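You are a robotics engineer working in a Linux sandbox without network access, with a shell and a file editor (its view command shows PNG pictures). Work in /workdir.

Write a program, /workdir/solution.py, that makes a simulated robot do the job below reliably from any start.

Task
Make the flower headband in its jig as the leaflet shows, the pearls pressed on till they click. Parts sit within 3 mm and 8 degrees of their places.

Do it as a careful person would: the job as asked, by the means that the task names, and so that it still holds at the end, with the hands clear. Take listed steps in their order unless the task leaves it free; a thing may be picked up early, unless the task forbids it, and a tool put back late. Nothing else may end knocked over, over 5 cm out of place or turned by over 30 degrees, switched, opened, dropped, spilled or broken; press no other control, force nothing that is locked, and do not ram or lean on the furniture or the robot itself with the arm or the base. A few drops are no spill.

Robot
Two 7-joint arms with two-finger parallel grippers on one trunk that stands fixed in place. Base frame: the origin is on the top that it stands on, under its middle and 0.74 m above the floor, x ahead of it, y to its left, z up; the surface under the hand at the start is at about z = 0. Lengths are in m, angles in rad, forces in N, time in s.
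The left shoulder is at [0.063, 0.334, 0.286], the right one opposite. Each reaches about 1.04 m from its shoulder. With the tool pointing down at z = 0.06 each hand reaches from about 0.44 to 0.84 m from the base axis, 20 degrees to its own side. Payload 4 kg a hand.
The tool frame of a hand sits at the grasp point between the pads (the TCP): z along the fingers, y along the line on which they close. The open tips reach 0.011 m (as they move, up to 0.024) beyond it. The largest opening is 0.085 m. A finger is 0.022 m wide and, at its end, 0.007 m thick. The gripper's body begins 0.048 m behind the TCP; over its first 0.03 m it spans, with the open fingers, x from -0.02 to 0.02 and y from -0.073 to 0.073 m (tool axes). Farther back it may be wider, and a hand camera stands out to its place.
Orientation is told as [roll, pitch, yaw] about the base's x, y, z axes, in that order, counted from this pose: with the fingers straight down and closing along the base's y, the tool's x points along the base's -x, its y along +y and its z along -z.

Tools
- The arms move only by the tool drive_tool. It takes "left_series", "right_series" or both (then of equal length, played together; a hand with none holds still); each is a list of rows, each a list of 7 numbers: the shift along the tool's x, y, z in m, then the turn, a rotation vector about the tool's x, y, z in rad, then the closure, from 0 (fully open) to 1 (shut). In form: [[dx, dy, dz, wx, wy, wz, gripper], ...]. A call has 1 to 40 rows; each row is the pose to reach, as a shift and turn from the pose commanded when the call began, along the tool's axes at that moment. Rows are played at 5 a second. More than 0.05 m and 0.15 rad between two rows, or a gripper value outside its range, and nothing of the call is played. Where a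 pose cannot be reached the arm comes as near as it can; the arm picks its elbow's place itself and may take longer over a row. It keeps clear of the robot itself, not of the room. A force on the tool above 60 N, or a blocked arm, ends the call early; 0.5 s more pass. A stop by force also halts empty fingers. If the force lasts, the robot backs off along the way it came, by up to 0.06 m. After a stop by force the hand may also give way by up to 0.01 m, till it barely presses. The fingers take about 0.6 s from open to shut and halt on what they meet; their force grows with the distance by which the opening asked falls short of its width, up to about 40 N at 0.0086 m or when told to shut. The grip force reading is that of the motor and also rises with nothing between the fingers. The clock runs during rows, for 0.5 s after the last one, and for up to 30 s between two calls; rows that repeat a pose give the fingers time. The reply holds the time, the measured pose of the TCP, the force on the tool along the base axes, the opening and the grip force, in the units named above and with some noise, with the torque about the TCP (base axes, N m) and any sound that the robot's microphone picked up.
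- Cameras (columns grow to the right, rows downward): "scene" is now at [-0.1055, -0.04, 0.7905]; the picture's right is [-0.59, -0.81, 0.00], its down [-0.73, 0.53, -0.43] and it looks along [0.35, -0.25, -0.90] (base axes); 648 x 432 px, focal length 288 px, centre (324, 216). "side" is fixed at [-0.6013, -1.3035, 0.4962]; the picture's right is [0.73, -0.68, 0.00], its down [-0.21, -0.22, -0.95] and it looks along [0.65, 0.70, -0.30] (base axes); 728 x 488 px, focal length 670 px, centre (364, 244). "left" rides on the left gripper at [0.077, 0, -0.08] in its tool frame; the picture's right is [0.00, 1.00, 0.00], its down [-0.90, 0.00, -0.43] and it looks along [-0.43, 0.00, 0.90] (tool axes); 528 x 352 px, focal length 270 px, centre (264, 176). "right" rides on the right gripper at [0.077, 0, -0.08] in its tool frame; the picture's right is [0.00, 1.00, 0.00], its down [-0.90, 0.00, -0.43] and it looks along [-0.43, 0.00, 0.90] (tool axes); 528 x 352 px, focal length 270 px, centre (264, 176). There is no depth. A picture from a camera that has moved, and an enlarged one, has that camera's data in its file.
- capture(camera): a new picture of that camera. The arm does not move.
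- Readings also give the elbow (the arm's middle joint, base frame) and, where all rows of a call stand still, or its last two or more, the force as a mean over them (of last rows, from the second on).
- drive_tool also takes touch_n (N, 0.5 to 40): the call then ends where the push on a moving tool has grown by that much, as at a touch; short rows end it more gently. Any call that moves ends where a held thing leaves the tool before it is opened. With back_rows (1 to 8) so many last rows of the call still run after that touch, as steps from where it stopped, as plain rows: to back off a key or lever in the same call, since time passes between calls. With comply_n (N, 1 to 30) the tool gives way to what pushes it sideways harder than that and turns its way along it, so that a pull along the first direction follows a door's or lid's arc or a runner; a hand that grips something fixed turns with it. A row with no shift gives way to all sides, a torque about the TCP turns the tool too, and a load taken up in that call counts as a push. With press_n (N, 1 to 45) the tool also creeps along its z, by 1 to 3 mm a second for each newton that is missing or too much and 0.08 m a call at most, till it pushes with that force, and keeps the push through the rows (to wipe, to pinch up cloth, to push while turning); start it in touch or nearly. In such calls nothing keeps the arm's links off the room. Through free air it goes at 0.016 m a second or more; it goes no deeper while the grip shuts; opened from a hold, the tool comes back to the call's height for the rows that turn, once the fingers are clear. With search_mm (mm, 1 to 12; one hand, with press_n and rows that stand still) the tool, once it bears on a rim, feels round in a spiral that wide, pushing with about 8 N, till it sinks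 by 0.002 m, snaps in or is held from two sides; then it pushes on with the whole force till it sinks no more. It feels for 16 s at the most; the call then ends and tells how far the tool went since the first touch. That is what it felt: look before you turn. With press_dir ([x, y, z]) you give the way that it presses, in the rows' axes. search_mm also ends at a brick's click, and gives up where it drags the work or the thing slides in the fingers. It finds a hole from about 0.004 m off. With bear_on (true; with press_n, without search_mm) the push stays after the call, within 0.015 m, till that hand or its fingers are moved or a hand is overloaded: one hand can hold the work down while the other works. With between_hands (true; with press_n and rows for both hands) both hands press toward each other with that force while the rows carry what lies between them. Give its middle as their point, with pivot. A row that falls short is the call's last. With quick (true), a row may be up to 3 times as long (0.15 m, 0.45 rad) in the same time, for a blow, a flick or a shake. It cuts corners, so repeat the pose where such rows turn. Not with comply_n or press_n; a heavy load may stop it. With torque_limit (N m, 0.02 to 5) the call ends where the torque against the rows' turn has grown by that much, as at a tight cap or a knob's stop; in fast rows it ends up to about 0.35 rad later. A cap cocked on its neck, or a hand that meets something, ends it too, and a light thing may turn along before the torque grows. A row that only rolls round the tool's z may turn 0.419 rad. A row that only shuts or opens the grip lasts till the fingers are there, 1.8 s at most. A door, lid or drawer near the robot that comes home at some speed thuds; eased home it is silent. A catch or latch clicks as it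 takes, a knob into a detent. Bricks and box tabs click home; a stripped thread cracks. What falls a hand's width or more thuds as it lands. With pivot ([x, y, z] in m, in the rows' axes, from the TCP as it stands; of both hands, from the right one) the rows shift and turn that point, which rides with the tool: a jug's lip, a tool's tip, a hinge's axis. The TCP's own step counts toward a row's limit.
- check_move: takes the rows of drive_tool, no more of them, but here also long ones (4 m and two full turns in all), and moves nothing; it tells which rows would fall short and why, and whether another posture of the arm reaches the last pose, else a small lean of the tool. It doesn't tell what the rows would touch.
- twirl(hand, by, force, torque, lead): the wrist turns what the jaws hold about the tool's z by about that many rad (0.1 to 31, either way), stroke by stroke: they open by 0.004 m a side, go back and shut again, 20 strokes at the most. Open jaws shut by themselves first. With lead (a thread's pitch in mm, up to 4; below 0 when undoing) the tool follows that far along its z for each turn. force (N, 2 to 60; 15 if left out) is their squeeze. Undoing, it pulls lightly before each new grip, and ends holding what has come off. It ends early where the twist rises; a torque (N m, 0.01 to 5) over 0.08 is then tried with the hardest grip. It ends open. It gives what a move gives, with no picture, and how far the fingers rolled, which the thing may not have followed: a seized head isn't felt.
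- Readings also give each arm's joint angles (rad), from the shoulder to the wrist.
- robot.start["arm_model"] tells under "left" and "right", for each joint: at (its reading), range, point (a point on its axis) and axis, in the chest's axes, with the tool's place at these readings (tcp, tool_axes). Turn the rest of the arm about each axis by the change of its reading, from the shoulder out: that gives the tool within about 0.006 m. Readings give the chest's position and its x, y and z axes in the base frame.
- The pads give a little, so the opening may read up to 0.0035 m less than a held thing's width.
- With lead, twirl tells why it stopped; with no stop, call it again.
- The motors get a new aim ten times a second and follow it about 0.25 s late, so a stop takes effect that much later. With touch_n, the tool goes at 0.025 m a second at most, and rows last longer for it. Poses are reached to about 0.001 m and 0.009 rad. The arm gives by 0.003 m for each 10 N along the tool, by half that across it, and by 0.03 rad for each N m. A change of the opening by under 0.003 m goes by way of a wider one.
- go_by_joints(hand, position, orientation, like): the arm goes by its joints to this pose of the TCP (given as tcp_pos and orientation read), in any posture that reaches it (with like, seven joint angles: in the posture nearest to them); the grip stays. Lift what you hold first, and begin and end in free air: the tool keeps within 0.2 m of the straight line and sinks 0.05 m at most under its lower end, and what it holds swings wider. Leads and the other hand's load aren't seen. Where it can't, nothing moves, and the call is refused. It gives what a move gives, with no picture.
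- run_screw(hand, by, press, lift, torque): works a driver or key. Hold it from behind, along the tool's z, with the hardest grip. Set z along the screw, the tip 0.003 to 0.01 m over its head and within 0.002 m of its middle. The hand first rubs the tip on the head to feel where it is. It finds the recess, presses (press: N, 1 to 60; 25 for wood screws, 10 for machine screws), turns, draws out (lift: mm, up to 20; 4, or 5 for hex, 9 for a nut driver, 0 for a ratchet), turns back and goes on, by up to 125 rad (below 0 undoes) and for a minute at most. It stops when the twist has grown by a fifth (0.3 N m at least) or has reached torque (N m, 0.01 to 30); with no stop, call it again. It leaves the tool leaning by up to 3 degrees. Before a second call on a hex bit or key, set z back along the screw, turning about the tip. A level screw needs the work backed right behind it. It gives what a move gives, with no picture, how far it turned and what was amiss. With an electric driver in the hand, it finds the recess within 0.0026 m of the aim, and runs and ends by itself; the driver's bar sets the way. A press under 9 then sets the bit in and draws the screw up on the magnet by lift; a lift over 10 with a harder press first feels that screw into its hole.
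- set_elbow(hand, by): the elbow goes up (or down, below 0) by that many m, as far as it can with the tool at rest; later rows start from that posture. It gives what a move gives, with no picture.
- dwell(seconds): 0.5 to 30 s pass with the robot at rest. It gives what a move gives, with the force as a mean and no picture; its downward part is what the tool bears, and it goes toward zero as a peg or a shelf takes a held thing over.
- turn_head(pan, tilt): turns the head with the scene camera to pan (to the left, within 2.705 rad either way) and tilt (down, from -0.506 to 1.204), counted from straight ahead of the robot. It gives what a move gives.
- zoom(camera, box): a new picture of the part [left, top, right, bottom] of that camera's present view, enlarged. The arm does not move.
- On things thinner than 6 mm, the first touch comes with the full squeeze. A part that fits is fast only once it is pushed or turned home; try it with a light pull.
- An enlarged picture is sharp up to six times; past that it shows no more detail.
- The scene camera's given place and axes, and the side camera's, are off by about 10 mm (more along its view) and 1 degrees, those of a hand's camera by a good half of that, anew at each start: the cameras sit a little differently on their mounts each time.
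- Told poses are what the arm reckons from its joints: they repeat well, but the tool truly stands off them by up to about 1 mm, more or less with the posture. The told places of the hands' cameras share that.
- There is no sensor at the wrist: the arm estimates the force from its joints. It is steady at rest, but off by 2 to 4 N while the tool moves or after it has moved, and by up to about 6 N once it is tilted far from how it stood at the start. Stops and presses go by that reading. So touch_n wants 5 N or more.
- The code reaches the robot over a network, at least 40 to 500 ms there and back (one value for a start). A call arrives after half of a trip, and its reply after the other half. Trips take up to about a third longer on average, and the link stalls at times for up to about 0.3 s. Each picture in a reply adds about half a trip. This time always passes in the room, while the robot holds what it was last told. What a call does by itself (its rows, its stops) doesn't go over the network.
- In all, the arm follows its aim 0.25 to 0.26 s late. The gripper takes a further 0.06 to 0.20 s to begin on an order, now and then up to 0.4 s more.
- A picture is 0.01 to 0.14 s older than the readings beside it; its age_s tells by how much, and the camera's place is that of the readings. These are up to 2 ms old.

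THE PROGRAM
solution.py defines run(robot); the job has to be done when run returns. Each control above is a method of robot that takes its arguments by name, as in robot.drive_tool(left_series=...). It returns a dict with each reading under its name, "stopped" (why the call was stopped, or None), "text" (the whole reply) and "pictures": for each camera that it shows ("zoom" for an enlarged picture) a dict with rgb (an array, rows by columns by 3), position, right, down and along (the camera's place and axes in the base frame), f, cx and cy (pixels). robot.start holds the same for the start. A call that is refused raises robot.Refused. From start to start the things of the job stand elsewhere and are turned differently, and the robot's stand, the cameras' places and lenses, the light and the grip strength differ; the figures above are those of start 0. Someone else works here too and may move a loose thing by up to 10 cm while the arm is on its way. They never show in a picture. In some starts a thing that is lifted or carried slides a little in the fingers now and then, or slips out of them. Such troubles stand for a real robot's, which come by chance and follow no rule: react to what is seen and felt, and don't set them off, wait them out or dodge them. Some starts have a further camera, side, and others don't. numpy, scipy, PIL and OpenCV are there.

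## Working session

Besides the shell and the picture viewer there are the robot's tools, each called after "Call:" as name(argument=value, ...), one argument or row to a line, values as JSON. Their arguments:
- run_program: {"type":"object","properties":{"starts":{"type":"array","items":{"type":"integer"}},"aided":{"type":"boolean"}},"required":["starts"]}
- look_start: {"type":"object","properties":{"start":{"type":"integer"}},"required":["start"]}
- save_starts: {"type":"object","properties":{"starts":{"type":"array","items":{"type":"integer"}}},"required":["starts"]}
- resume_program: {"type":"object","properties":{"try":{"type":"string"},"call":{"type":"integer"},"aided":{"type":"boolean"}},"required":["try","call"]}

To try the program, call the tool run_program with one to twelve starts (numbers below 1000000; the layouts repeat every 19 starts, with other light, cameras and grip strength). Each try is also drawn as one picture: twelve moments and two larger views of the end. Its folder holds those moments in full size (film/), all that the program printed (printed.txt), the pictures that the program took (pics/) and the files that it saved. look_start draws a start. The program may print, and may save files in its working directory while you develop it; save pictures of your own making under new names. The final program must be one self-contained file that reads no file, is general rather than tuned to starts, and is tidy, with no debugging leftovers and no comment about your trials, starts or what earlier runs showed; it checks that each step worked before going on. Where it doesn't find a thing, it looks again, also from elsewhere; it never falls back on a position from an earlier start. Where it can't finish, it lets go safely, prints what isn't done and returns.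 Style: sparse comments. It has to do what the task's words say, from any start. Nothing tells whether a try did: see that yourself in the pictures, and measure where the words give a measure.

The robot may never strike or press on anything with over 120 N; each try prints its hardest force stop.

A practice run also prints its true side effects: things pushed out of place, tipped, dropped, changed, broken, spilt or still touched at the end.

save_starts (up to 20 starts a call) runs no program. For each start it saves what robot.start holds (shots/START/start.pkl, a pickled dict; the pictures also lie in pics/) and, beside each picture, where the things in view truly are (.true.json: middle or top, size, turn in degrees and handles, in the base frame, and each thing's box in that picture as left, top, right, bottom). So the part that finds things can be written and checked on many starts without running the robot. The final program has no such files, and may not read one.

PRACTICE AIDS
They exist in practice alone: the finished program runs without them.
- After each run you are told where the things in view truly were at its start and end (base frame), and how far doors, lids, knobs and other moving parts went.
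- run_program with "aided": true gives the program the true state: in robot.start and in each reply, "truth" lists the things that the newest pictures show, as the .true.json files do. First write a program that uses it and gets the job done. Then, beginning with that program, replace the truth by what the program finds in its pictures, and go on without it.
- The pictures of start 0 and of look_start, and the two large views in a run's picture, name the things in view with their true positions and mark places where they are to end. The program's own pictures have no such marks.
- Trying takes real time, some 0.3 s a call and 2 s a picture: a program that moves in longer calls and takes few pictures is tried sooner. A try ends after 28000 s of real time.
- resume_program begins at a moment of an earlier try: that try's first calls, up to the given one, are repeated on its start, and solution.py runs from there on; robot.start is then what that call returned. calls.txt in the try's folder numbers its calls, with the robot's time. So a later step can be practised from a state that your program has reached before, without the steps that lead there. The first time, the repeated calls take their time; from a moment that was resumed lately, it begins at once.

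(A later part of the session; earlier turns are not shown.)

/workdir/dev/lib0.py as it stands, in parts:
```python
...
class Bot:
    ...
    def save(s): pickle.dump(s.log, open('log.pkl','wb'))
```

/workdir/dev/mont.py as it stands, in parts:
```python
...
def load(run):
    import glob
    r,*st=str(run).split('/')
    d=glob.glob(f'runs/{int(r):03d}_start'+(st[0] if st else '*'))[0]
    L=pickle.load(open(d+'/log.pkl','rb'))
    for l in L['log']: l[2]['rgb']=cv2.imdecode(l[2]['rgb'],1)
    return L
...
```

Call:
run_program(
  starts=[412,413,414,415,416,417,418,424,429,431,435,437],
)

```text
start 412: the program ran to its end; ended at 477 s after 401 calls; force stops 0; side effects: none; picture: runs/032_start412/film.png
truly, at the start (base frame, m): headband middle [0.288, 0.393, 0.019], turned -78.0 degrees; leaf ring middle [0.217, -0.148, 0.023], turned -77.0 degrees; large petal ring middle [0.165, -0.229, 0.023], turned -77.0 degrees; small petal ring middle [0.202, -0.082, 0.023], turned -77.0 degrees; medium petal ring middle [0.135, -0.097, 0.023], turned -77.0 degrees; small petal ring middle [0.232, -0.214, 0.023], turned -77.0 degrees; medium petal ring middle [0.267, -0.067, 0.023], turned -77.0 degrees; small petal ring middle [0.15, -0.163, 0.023], turned -77.0 degrees; snap pearl middle [0.425, 0.405, 0.027], turned 107.0 degrees; snap pearl middle [0.439, 0.357, 0.027], turned 107.0 degrees; snap pearl middle [0.454, 0.309, 0.027], turned 107.0 degrees; leaflet middle [0.504, 0.034, 0.133], turned -96.0 degrees; pearl board middle [0.439, 0.357, 0.012], turned -73.0 degrees; screw finial middle [0.382, 0.615, 0.03], turned 90.0 degrees; barrel bead middle [0.334, 0.615, 0.028], turned -90.0 degrees; round bead middle [0.382, 0.665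, 0.028], turned -90.0 degrees
truly, at the end (base frame, m): headband middle [0.292, 0.125, 0.031], turned -90.0 degrees; leaf ring middle [0.348, 0.125, 0.029], turned -136.0 degrees; large petal ring middle [0.347, 0.125, 0.035], turned -29.0 degrees; small petal ring middle [0.348, 0.125, 0.041], turned -45.0 degrees; medium petal ring middle [0.326, 0.178, 0.029], turned -90.0 degrees; small petal ring middle [0.326, 0.178, 0.035], turned -31.0 degrees; medium petal ring middle [0.326, 0.071, 0.029], turned -91.0 degrees; small petal ring middle [0.325, 0.071, 0.035], turned -31.0 degrees; snap pearl middle [0.326, 0.071, 0.045], turned 47.0 degrees; snap pearl middle [0.326, 0.178, 0.045], turned 78.0 degrees; snap pearl middle [0.347, 0.125, 0.051], turned 77.0 degrees
band (jig): it slipped out of the fingers; looking again

start 413: the program ran to its end; ended at 517 s after 364 calls; force stops 0; side effects: none; picture: runs/032_start413/film.png
truly, at the start (base frame, m): headband middle [0.181, -0.009, 0.019], turned 119.0 degrees; leaf ring middle [0.255, -0.511, 0.023], turned -95.0 degrees; large petal ring middle [0.181, -0.573, 0.023], turned -95.0 degrees; small petal ring middle [0.261, -0.444, 0.023], turned -95.0 degrees; medium petal ring middle [0.192, -0.438, 0.023], turned -95.0 degrees; small petal ring middle [0.25, -0.579, 0.023], turned -95.0 degrees; medium petal ring middle [0.328, -0.449, 0.023], turned -95.0 degrees; small petal ring middle [0.187, -0.506, 0.023], turned -95.0 degrees; snap pearl middle [0.443, -0.03, 0.027], turned 82.0 degrees; snap pearl middle [0.436, -0.079, 0.027], turned 82.0 degrees; snap pearl middle [0.429, -0.129, 0.027], turned 82.0 degrees; pearl board middle [0.436, -0.079, 0.012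], turned -98.0 degrees; leaflet middle [0.588, -0.303, 0.133], turned -90.0 degrees; petal board middle [0.252, -0.511, 0.013], turned -95.0 degrees; screw finial middle [0.382, 0.215, 0.03], turned 90.0 degrees; charm board middle [0.335, -1.085, 0.012], turned -90.0 degrees
truly, at the end (base frame, m): headband middle [0.292, -0.275, 0.031], turned -90.0 degrees; leaf ring middle [0.347, -0.275, 0.029], turned -45.0 degrees; large petal ring middle [0.347, -0.276, 0.035], turned -31.0 degrees; small petal ring middle [0.347, -0.276, 0.041], turned -45.0 degrees; medium petal ring middle [0.325, -0.222, 0.029], turned -18.0 degrees; small petal ring middle [0.325, -0.222, 0.035], turned -30.0 degrees; medium petal ring middle [0.325, -0.329, 0.029], turned -90.0 degrees; small petal ring middle [0.325, -0.329, 0.035], turned -30.0 degrees; snap pearl middle [0.325, -0.329, 0.045], turned 37.0 degrees; snap pearl middle [0.325, -0.222, 0.045], turned 66.0 degrees; snap pearl middle [0.347, -0.275, 0.051], turned 67.0 degrees

start 414: the program ran to its end; ended at 455 s after 376 calls; force stops 0; side effects: none; picture: runs/032_start414/film.png
truly, at the start (base frame, m): headband middle [0.197, -0.148, 0.019], turned 146.0 degrees; leaf ring middle [0.219, -0.656, 0.023], turned -80.0 degrees; large petal ring middle [0.163, -0.735, 0.023], turned -80.0 degrees; small petal ring middle [0.207, -0.589, 0.023], turned -80.0 degrees; medium petal ring middle [0.139, -0.601, 0.023], turned -80.0 degrees; small petal ring middle [0.23, -0.723, 0.023], turned -80.0 degrees; medium petal ring middle [0.273, -0.578, 0.023], turned -80.0 degrees; small petal ring middle [0.151, -0.668, 0.023], turned -80.0 degrees; snap pearl middle [0.385, -0.092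, 0.027], turned 80.0 degrees; snap pearl middle [0.376, -0.141, 0.027], turned 80.0 degrees; snap pearl middle [0.367, -0.191, 0.027], turned 80.0 degrees; pearl board middle [0.376, -0.141, 0.012], turned -100.0 degrees; screw finial middle [0.382, 0.115, 0.03], turned 90.0 degrees; barrel bead middle [0.334, 0.115, 0.028], turned -90.0 degrees; spacer bead middle [0.286, 0.115, 0.024], turned -90.0 degrees; round bead middle [0.238, 0.115, 0.028], turned -90.0 degrees
truly, at the end (base frame, m): headband middle [0.292, -0.375, 0.031], turned -90.0 degrees; leaf ring middle [0.347, -0.375, 0.029], turned 0.0 degrees; large petal ring middle [0.347, -0.375, 0.035], turned -30.0 degrees; small petal ring middle [0.347, -0.375, 0.041], turned -45.0 degrees; medium petal ring middle [0.326, -0.321, 0.029], turned -18.0 degrees; small petal ring middle [0.325, -0.321, 0.035], turned -30.0 degrees; medium petal ring middle [0.325, -0.429, 0.029], turned -18.0 degrees; small petal ring middle [0.326, -0.428, 0.035], turned -31.0 degrees; snap pearl middle [0.326, -0.322, 0.045], turned 50.0 degrees; snap pearl middle [0.347, -0.375, 0.051], turned 35.0 degrees; snap pearl middle [0.325, -0.429, 0.045], turned 35.0 degrees

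start 415: the program ran to its end; ended at 542 s after 376 calls; force stops 0; side effects: none; picture: runs/032_start415/film.png
truly, at the start (base frame, m): headband middle [0.134, -0.161, 0.019], turned -55.0 degrees; leaf ring middle [0.327, -0.658, 0.023], turned -90.0 degrees; large petal ring middle [0.258, -0.726, 0.023], turned -90.0 degrees; small petal ring middle [0.326, -0.59, 0.023], turned -90.0 degrees; medium petal ring middle [0.257, -0.59, 0.023], turned -90.0 degrees; small petal ring middle [0.327, -0.726, 0.023], turned -90.0 degrees; medium petal ring middle [0.393, -0.589, 0.023], turned -90.0 degrees; small petal ring middle [0.258, -0.658, 0.023], turned -90.0 degrees; snap pearl middle [0.462, -0.112, 0.027], turned 66.0 degrees; snap pearl middle [0.441, -0.158, 0.027], turned 66.0 degrees; snap pearl middle [0.42, -0.203, 0.027], turned 66.0 degrees; screw finial middle [0.382, 0.115, 0.03], turned 90.0 degrees; pearl board middle [0.441, -0.158, 0.012], turned -114.0 degrees; barrel bead middle [0.334, 0.115, 0.028], turned -90.0 degrees; spacer bead middle [0.286, 0.115, 0.024], turned -90.0 degrees; round bead middle [0.238, 0.115, 0.028], turned -90.0 degrees
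truly, at the end (base frame, m): headband middle [0.292, -0.374, 0.031], turned -90.0 degrees; leaf ring middle [0.347, -0.375, 0.029], turned -45.0 degrees; large petal ring middle [0.347, -0.374, 0.035], turned -30.0 degrees; small petal ring middle [0.347, -0.375, 0.041], turned -46.0 degrees; medium petal ring middle [0.326, -0.321, 0.029], turned -21.0 degrees; small petal ring middle [0.326, -0.321, 0.035], turned -30.0 degrees; medium petal ring middle [0.325, -0.428, 0.029], turned -91.0 degrees; small petal ring middle [0.325, -0.428, 0.035], turned -30.0 degrees; snap pearl middle [0.326, -0.321, 0.045], turned 35.0 degrees; snap pearl middle [0.347, -0.375, 0.051], turned 35.0 degrees; snap pearl middle [0.325, -0.428, 0.045], turned 20.0 degrees

start 416: the program ran to its end; ended at 470 s after 379 calls; force stops 0; side effects: none; picture: runs/032_start416/film.png
truly, at the start (base frame, m): headband middle [0.146, 0.176, 0.019], turned 71.0 degrees; leaf ring middle [0.29, -0.369, 0.023], turned -102.0 degrees; large petal ring middle [0.209, -0.422, 0.023], turned -102.0 degrees; small petal ring middle [0.304, -0.303, 0.023], turned -102.0 degrees; medium petal ring middle [0.236, -0.289, 0.023], turned -102.0 degrees; small petal ring middle [0.276, -0.436, 0.023], turned -102.0 degrees; medium petal ring middle [0.369, -0.316, 0.023], turned -102.0 degrees; small petal ring middle [0.223, -0.355, 0.023], turned -102.0 degrees; snap pearl middle [0.403, 0.194, 0.027], turned 97.0 degrees; snap pearl middle [0.409, 0.144, 0.027], turned 97.0 degrees; snap pearl middle [0.415, 0.095, 0.027], turned 97.0 degrees; leaflet middle [0.578, -0.06, 0.133], turned -85.0 degrees; pearl board middle [0.409, 0.144, 0.012], turned -83.0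 degrees; petal board middle [0.287, -0.369, 0.013], turned -102.0 degrees
truly, at the end (base frame, m): headband middle [0.292, -0.074, 0.031], turned -90.0 degrees; leaf ring middle [0.347, -0.075, 0.029], turned -91.0 degrees; large petal ring middle [0.347, -0.075, 0.035], turned -30.0 degrees; small petal ring middle [0.347, -0.075, 0.041], turned -46.0 degrees; medium petal ring middle [0.325, -0.021, 0.029], turned -90.0 degrees; small petal ring middle [0.325, -0.021, 0.035], turned -30.0 degrees; medium petal ring middle [0.325, -0.128, 0.029], turned -90.0 degrees; small petal ring middle [0.324, -0.128, 0.035], turned -89.0 degrees; snap pearl middle [0.347, -0.075, 0.051], turned 81.0 degrees; snap pearl middle [0.325, -0.128, 0.045], turned 66.0 degrees

start 417: the program ran to its end; ended at 489 s after 372 calls; force stops 0; side effects: none; picture: runs/032_start417/film.png
truly, at the start (base frame, m): headband middle [0.16, 0.142, 0.019], turned -125.0 degrees; leaf ring middle [0.279, -0.323, 0.023], turned -114.0 degrees; large petal ring middle [0.189, -0.357, 0.023], turned -114.0 degrees; small petal ring middle [0.307, -0.261, 0.023], turned -114.0 degrees; medium petal ring middle [0.243, -0.233, 0.023], turned -114.0 degrees; small petal ring middle [0.252, -0.385, 0.023], turned -114.0 degrees; medium petal ring middle [0.368, -0.288, 0.023], turned -114.0 degrees; small petal ring middle [0.216, -0.295, 0.023], turned -114.0 degrees; snap pearl middle [0.401, 0.169, 0.027], turned 83.0 degrees; snap pearl middle [0.395, 0.119, 0.027], turned 83.0 degrees; snap pearl middle [0.389, 0.069, 0.027], turned 83.0 degrees; leaflet middle [0.575, 0.0, 0.133], turned -81.0 degrees; pearl board middle [0.395, 0.119, 0.012],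 turned -97.0 degrees; petal board middle [0.276, -0.322, 0.013], turned -114.0 degrees
truly, at the end (base frame, m): headband middle [0.292, -0.074, 0.031], turned -90.0 degrees; leaf ring middle [0.348, -0.075, 0.029], turned -90.0 degrees; large petal ring middle [0.347, -0.075, 0.035], turned -90.0 degrees; small petal ring middle [0.347, -0.075, 0.041], turned -90.0 degrees; medium petal ring middle [0.326, -0.021, 0.029], turned -91.0 degrees; small petal ring middle [0.326, -0.021, 0.035], turned -91.0 degrees; medium petal ring middle [0.325, -0.128, 0.029], turned -91.0 degrees; small petal ring middle [0.325, -0.129, 0.035], turned -91.0 degrees; snap pearl middle [0.348, -0.075, 0.051], turned 98.0 degrees; snap pearl middle [0.326, -0.021, 0.045], turned 68.0 degrees; snap pearl middle [0.326, -0.128, 0.045], turned 52.0 degrees

start 418: the program ran to its end; ended at 442 s after 391 calls; force stops 0; side effects: none; picture: runs/032_start418/film.png
truly, at the start (base frame, m): headband middle [0.228, -0.189, 0.019], turned 165.0 degrees; leaf ring middle [0.179, -0.692, 0.023], turned -118.0 degrees; large petal ring middle [0.087, -0.72, 0.023], turned -118.0 degrees; small petal ring middle [0.211, -0.632, 0.023], turned -118.0 degrees; medium petal ring middle [0.15, -0.6, 0.023], turned -118.0 degrees; small petal ring middle [0.148, -0.752, 0.023], turned -118.0 degrees; medium petal ring middle [0.27, -0.663, 0.023], turned -118.0 degrees; small petal ring middle [0.118, -0.66, 0.023], turned -118.0 degrees; snap pearl middle [0.404, -0.217, 0.027], turned 88.0 degrees; snap pearl middle [0.403, -0.267, 0.027], turned 88.0 degrees; snap pearl middle [0.401, -0.317, 0.027], turned 88.0 degrees; screw finial middle [0.382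, 0.015, 0.03], turned 90.0 degrees; round bead middle [0.382, 0.065, 0.028], turned -90.0 degrees; barrel bead middle [0.334, 0.015, 0.028], turned -90.0 degrees; round bead middle [0.382, 0.115, 0.028], turned -90.0 degrees; petal board middle [0.177, -0.691, 0.013], turned -118.0 degrees
truly, at the end (base frame, m): headband middle [0.293, -0.475, 0.031], turned -90.0 degrees; leaf ring middle [0.348, -0.475, 0.029], turned -89.0 degrees; large petal ring middle [0.348, -0.474, 0.035], turned -30.0 degrees; small petal ring middle [0.348, -0.475, 0.041], turned -89.0 degrees; medium petal ring middle [0.326, -0.421, 0.029], turned -91.0 degrees; small petal ring middle [0.327, -0.529, 0.035], turned -90.0 degrees; medium petal ring middle [0.326, -0.528, 0.029], turned -90.0 degrees; small petal ring middle [0.326, -0.421, 0.035], turned -31.0 degrees; snap pearl middle [0.348, -0.475, 0.051], turned 40.0 degrees; snap pearl middle [0.326, -0.421, 0.045], turned 58.0 degrees; snap pearl middle [0.326, -0.528, 0.045], turned 44.0 degrees; barrel bead middle [0.286, 0.115, 0.028], turned -90.0 degrees; round bead middle [0.238, 0.115, 0.028], turned -90.0 degrees; barrel bead middle [0.286, 0.065, 0.028], turned -90.0 degrees; screw finial middle [0.238, 0.065, 0.03], turned 90.0 degrees; round bead middle [0.382, 0.115, 0.028], turned -90.0 degrees
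band (jig): it slipped out of the fingers; looking again

start 424: the program ran to its end; ended at 685 s after 527 calls; force stops 0; side effects: none; picture: runs/032_start424/film.png
truly, at the start (base frame, m): headband middle [0.031, -0.169, 0.019], turned -139.0 degrees; leaf ring middle [0.388, -0.39, 0.023], turned -40.0 degrees; large petal ring middle [0.396, -0.486, 0.023], turned -40.0 degrees; small petal ring middle [0.336, -0.346, 0.023], turned -40.0 degrees; medium petal ring middle [0.292, -0.399, 0.023], turned -40.0 degrees; small petal ring middle [0.44, -0.433, 0.023], turned -40.0 degrees; medium petal ring middle [0.379, -0.295, 0.023], turned -40.0 degrees; small petal ring middle [0.344, -0.443, 0.023], turned -40.0 degrees; snap pearl middle [0.053, 0.149, 0.027], turned 148.0 degrees; snap pearl middle [0.096, 0.123, 0.027], turned 148.0 degrees; snap pearl middle [0.138, 0.096, 0.027], turned 148.0 degrees; petal board middle [0.386, -0.392, 0.013], turned -40.0 degrees; leaflet middle [0.393, 0.151, 0.133], turned -54.0 degrees
truly, at the end (base frame, m): headband middle [0.259, -0.13, 0.031], turned -45.0 degrees; leaf ring middle [0.299, -0.091, 0.029], turned 44.0 degrees; large petal ring middle [0.298, -0.091, 0.035], turned 15.0 degrees; small petal ring middle [0.298, -0.091, 0.041], turned -1.0 degrees; medium petal ring middle [0.246, -0.068, 0.029], turned 26.0 degrees; small petal ring middle [0.246, -0.068, 0.035], turned 15.0 degrees; medium petal ring middle [0.321, -0.144, 0.029], turned -46.0 degrees; small petal ring middle [0.321, -0.144, 0.035], turned 14.0 degrees; snap pearl middle [0.299, -0.091, 0.051], turned 143.0 degrees; snap pearl middle [0.246, -0.068, 0.045], turned 114.0 degrees; snap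 pearl middle [0.321, -0.144, 0.045], turned 104.0 degrees; leaflet middle [0.393, 0.151, 0.133], turned -54.0 degrees
pearl (left): it slipped out of the fingers; looking again

start 429: the program ran to its end; ended at 492 s after 362 calls; force stops 0; side effects: none; picture: runs/032_start429/film.png
truly, at the start (base frame, m): headband middle [0.249, 0.43, 0.019], turned -56.0 degrees; leaf ring middle [0.196, -0.134, 0.023], turned -72.0 degrees; large petal ring middle [0.152, -0.22, 0.023], turned -72.0 degrees; small petal ring middle [0.175, -0.069, 0.023], turned -72.0 degrees; medium petal ring middle [0.11, -0.091, 0.023], turned -72.0 degrees; small petal ring middle [0.218, -0.198, 0.023], turned -72.0 degrees; medium petal ring middle [0.239, -0.048, 0.023], turned -72.0 degrees; small petal ring middle [0.131, -0.155, 0.023], turned -72.0 degrees; snap pearl middle [0.395, 0.447, 0.027], turned 98.0 degrees; snap pearl middle [0.402, 0.397, 0.027], turned 98.0 degrees; snap pearl middle [0.409, 0.348, 0.027], turned 98.0 degrees; screw finial middle [0.382, 0.615, 0.03], turned 90.0 degrees; round bead middle [0.382, 0.665, 0.028], turned -90.0 degrees; barrel bead middle [0.334, 0.615, 0.028], turned -90.0 degrees; round bead middle [0.382, 0.715, 0.028], turned -90.0 degrees; spacer bead middle [0.334, 0.665, 0.024], turned -90.0 degrees
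truly, at the end (base frame, m): headband middle [0.292, 0.125, 0.031], turned -90.0 degrees; leaf ring middle [0.347, 0.126, 0.029], turned -45.0 degrees; large petal ring middle [0.346, 0.125, 0.035], turned -29.0 degrees; small petal ring middle [0.346, 0.126, 0.041], turned -44.0 degrees; medium petal ring middle [0.325, 0.179, 0.029], turned -18.0 degrees; small petal ring middle [0.325, 0.179, 0.035], turned -30.0 degrees; medium petal ring middle [0.325, 0.072, 0.029], turned -17.0 degrees; small petal ring middle [0.325, 0.072, 0.035], turned -30.0 degrees; snap pearl middle [0.325, 0.072, 0.045], turned 38.0 degrees; snap pearl middle [0.325, 0.179, 0.045], turned 53.0 degrees; snap pearl middle [0.347, 0.125, 0.051], turned 53.0 degrees

start 431: the program ran to its end; ended at 570 s after 399 calls; force stops 0; side effects: none; picture: runs/032_start431/film.png
truly, at the start (base frame, m): headband middle [0.288, 0.393, 0.019], turned -78.0 degrees; leaf ring middle [0.217, -0.148, 0.023], turned -77.0 degrees; large petal ring middle [0.165, -0.229, 0.023], turned -77.0 degrees; small petal ring middle [0.202, -0.082, 0.023], turned -77.0 degrees; medium petal ring middle [0.135, -0.097, 0.023], turned -77.0 degrees; small petal ring middle [0.232, -0.214, 0.023], turned -77.0 degrees; medium petal ring middle [0.267, -0.067, 0.023], turned -77.0 degrees; small petal ring middle [0.15, -0.163, 0.023], turned -77.0 degrees; snap pearl middle [0.425, 0.405, 0.027], turned 107.0 degrees; snap pearl middle [0.439, 0.357, 0.027], turned 107.0 degrees; snap pearl middle [0.454, 0.309, 0.027], turned 107.0 degrees; leaflet middle [0.504, 0.034, 0.133], turned -96.0 degrees; pearl board middle [0.439, 0.357, 0.012], turned -73.0 degrees; screw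 finial middle [0.382, 0.615, 0.03], turned 90.0 degrees; barrel bead middle [0.334, 0.615, 0.028], turned -90.0 degrees; round bead middle [0.382, 0.665, 0.028], turned -90.0 degrees
truly, at the end (base frame, m): headband middle [0.292, 0.125, 0.031], turned -90.0 degrees; leaf ring middle [0.347, 0.124, 0.029], turned 0.0 degrees; large petal ring middle [0.347, 0.124, 0.035], turned -31.0 degrees; small petal ring middle [0.347, 0.124, 0.041], turned -46.0 degrees; medium petal ring middle [0.325, 0.178, 0.029], turned -17.0 degrees; small petal ring middle [0.325, 0.178, 0.035], turned -29.0 degrees; medium petal ring middle [0.325, 0.071, 0.029], turned -91.0 degrees; small petal ring middle [0.325, 0.071, 0.035], turned -30.0 degrees; snap pearl middle [0.325, 0.178, 0.045], turned 62.0 degrees; snap pearl middle [0.325, 0.071, 0.045], turned 61.0 degrees; snap pearl middle [0.347, 0.125, 0.051], turned 77.0 degrees

start 435: the program ran to its end; ended at 827 s after 566 calls; force stops 0; side effects: none; picture: runs/032_start435/film.png
truly, at the start (base frame, m): headband middle [0.146, 0.176, 0.019], turned 71.0 degrees; leaf ring middle [0.29, -0.369, 0.023], turned -102.0 degrees; large petal ring middle [0.209, -0.422, 0.023], turned -102.0 degrees; small petal ring middle [0.304, -0.303, 0.023], turned -102.0 degrees; medium petal ring middle [0.236, -0.289, 0.023], turned -102.0 degrees; small petal ring middle [0.276, -0.436, 0.023], turned -102.0 degrees; medium petal ring middle [0.369, -0.316, 0.023], turned -102.0 degrees; small petal ring middle [0.223, -0.355, 0.023], turned -102.0 degrees; snap pearl middle [0.403, 0.194, 0.027], turned 97.0 degrees; snap pearl middle [0.409, 0.144, 0.027], turned 97.0 degrees; snap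 pearl middle [0.415, 0.095, 0.027], turned 97.0 degrees; leaflet middle [0.578, -0.06, 0.133], turned -85.0 degrees; pearl board middle [0.409, 0.144, 0.012], turned -83.0 degrees; petal board middle [0.287, -0.369, 0.013], turned -102.0 degrees
truly, at the end (base frame, m): headband middle [0.292, -0.075, 0.031], turned -91.0 degrees; leaf ring middle [0.346, -0.075, 0.029], turned -91.0 degrees; large petal ring middle [0.346, -0.075, 0.035], turned -151.0 degrees; small petal ring middle [0.347, -0.075, 0.041], turned -90.0 degrees; medium petal ring middle [0.325, -0.021, 0.029], turned -90.0 degrees; small petal ring middle [0.326, -0.022, 0.035], turned -31.0 degrees; medium petal ring middle [0.324, -0.128, 0.029], turned -90.0 degrees; small petal ring middle [0.325, -0.128, 0.035], turned -89.0 degrees; snap pearl middle [0.324, -0.129, 0.045], turned 12.0 degrees; snap pearl middle [0.347, -0.075, 0.051], turned 111.0 degrees; snap pearl middle [0.326, -0.022, 0.045], turned 112.0 degrees
pink (middle): it slipped out of the fingers; looking again
pearl (right): it slipped out of the fingers; looking again

start 437: the program ran to its end; ended at 408 s after 363 calls; force stops 0; side effects: none; picture: runs/032_start437/film.png
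truly, at the start (base frame, m): headband middle [0.228, -0.189, 0.019], turned 165.0 degrees; leaf ring middle [0.179, -0.692, 0.023], turned -118.0 degrees; large petal ring middle [0.086, -0.72, 0.023], turned -118.0 degrees; small petal ring middle [0.211, -0.632, 0.023], turned -118.0 degrees; medium petal ring middle [0.149, -0.6, 0.023], turned -118.0 degrees; small petal ring middle [0.148, -0.752, 0.023], turned -118.0 degrees; medium petal ring middle [0.27, -0.663, 0.023], turned -118.0 degrees; small petal ring middle [0.118, -0.66, 0.023], turned -118.0 degrees; snap pearl middle [0.404, -0.217, 0.027], turned 88.0 degrees; snap pearl middle [0.403, -0.267, 0.027], turned 88.0 degrees; snap pearl middle [0.401, -0.317, 0.027], turned 88.0 degrees; screw finial middle [0.382, 0.015, 0.03], turned 90.0 degrees; barrel bead middle [0.334, 0.015, 0.028], turned -90.0 degrees; round bead middle [0.382, 0.065, 0.028], turned -90.0 degrees; spacer bead middle [0.286, 0.015, 0.024], turned -90.0 degrees; spacer bead middle [0.334, 0.065, 0.024], turned -90.0 degrees
truly, at the end (base frame, m): headband middle [0.292, -0.475, 0.031], turned -90.0 degrees; leaf ring middle [0.347, -0.474, 0.029], turned -90.0 degrees; large petal ring middle [0.347, -0.475, 0.035], turned -31.0 degrees; small petal ring middle [0.347, -0.475, 0.041], turned -89.0 degrees; medium petal ring middle [0.326, -0.422, 0.029], turned -90.0 degrees; small petal ring middle [0.325, -0.421, 0.035], turned -30.0 degrees; medium petal ring middle [0.325, -0.529, 0.029], turned -91.0 degrees; small petal ring middle [0.325, -0.529, 0.035], turned -91.0 degrees; snap pearl middle [0.326, -0.421, 0.045], turned 58.0 degrees; snap pearl middle [0.347, -0.475, 0.051], turned 58.0 degrees; snap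 pearl middle [0.325, -0.528, 0.045], turned 43.0 degrees
```

```bash
cd /workdir; md5sum solution.py runs/032_start437/solution.py runs/031_start400/solution.py; cat runs/031_*/printed.txt runs/032_*/printed.txt; python3 - <<'EOF'
from PIL import Image, ImageDraw
import glob, json
ds=sorted(glob.glob('runs/031_*')+glob.glob('runs/032_*'))
W,H=330,220
M=Image.new('RGB',(4*W,6*H))
for i,d in enumerate(ds):
    fs=sorted(glob.glob(d+'/pics/*_zoom.png'),key=lambda f:int(f.split('/')[-1].split('_')[0]))[-16:]
    def focal(f):
        j=json.load(open(f[:-4]+'.json')); return j.get('f') or j.get('focal') or j.get('focal_px') or j.get('fx')
    f=min(fs[::-1],key=lambda f:round(focal(f)/150))
    im=Image.open(f).convert('RGB').resize((W,H)); ImageDraw.Draw(im).text((4,4),d.split('start')[1],fill=(255,0,0))
    M.paste(im,((i%4)*W,(i//4)*H))
M.save('dev/a.png')
EOF
```

```text
1f4a3c126dd82b23eb12165e09f4f22f  solution.py
1f4a3c126dd82b23eb12165e09f4f22f  runs/032_start437/solution.py
1f4a3c126dd82b23eb12165e09f4f22f  runs/031_start400/solution.py
pearl (left): it slipped out of the fingers; looking again
purple (left): it slipped out of the fingers; looking again
band (jig): it slipped out of the fingers; looking again
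band (jig): it slipped out of the fingers; looking again
pearl (left): it slipped out of the fingers; looking again
pink (middle): it slipped out of the fingers; looking again
pearl (right): it slipped out of the fingers; looking again
```

View /workdir/dev/a.png

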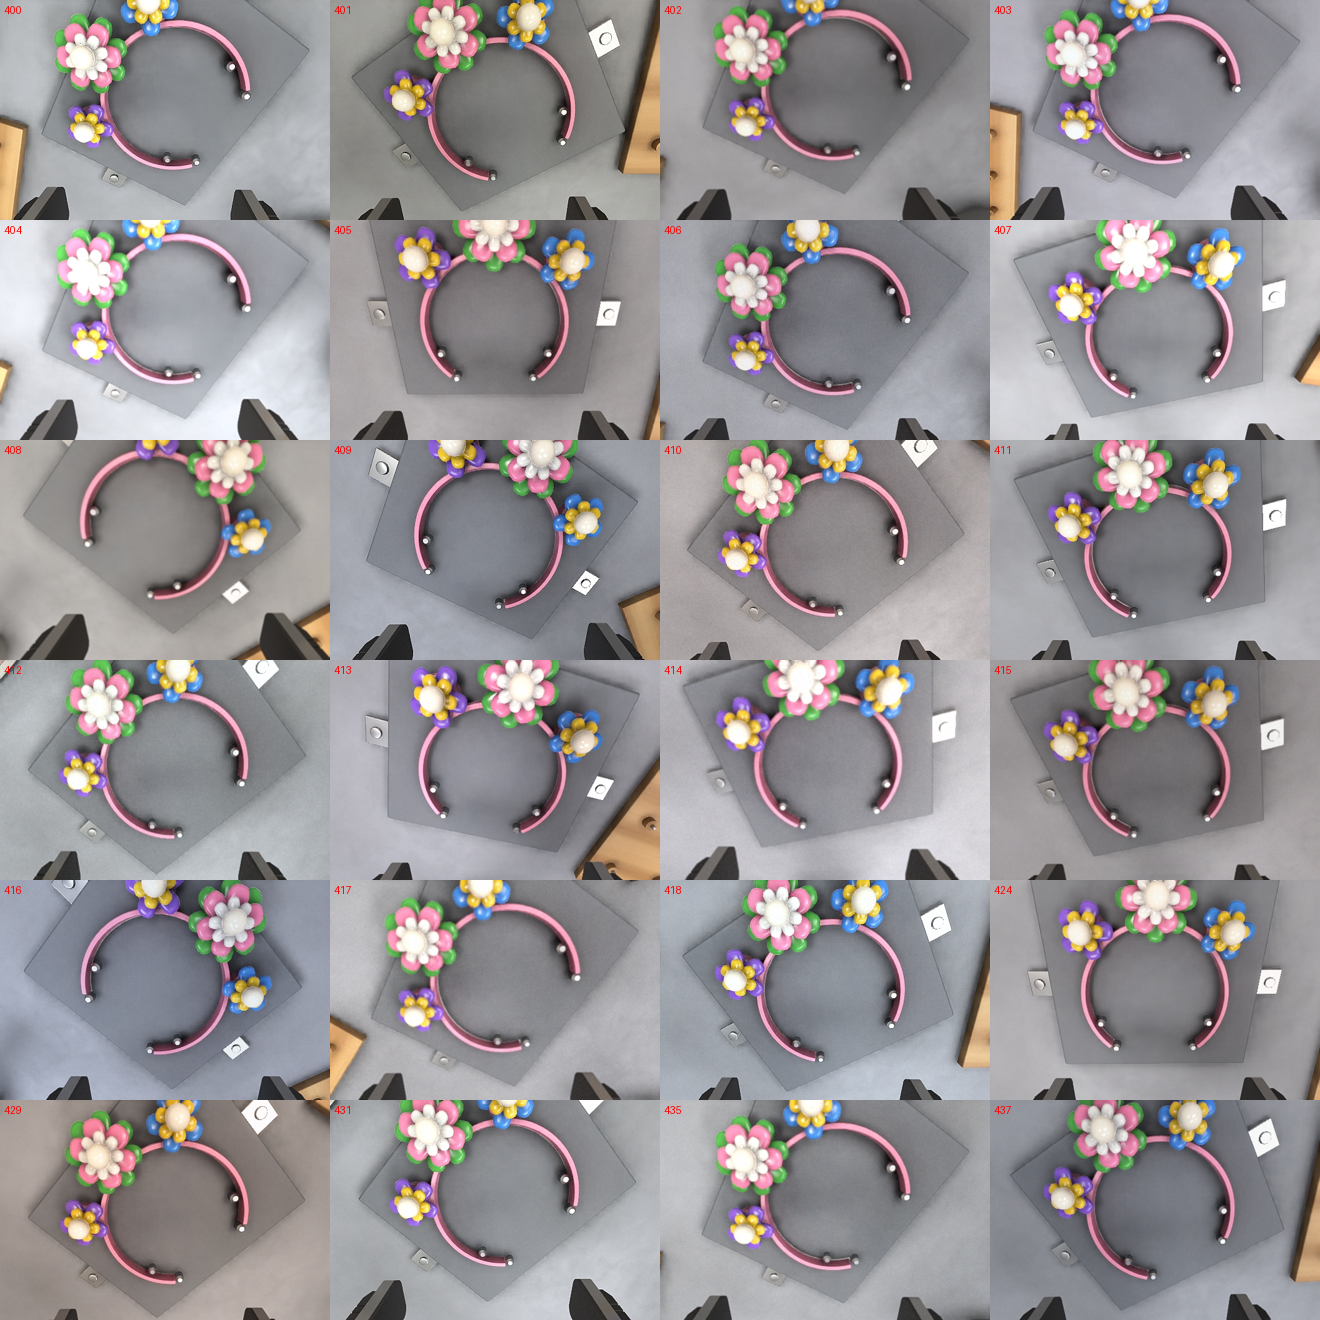

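```bash
cd /workdir && md5sum solution.py dev/final_v9.py && python3 -m py_compile solution.py && echo compiles && wc -l solution.py && grep -nE "open\(|truth|pickle|imwrite|\.save\(|np\.load" solution.py | head
```

```text
1f4a3c126dd82b23eb12165e09f4f22f  solution.py
1f4a3c126dd82b23eb12165e09f4f22f  dev/final_v9.py
compiles
1773 solution.py
```

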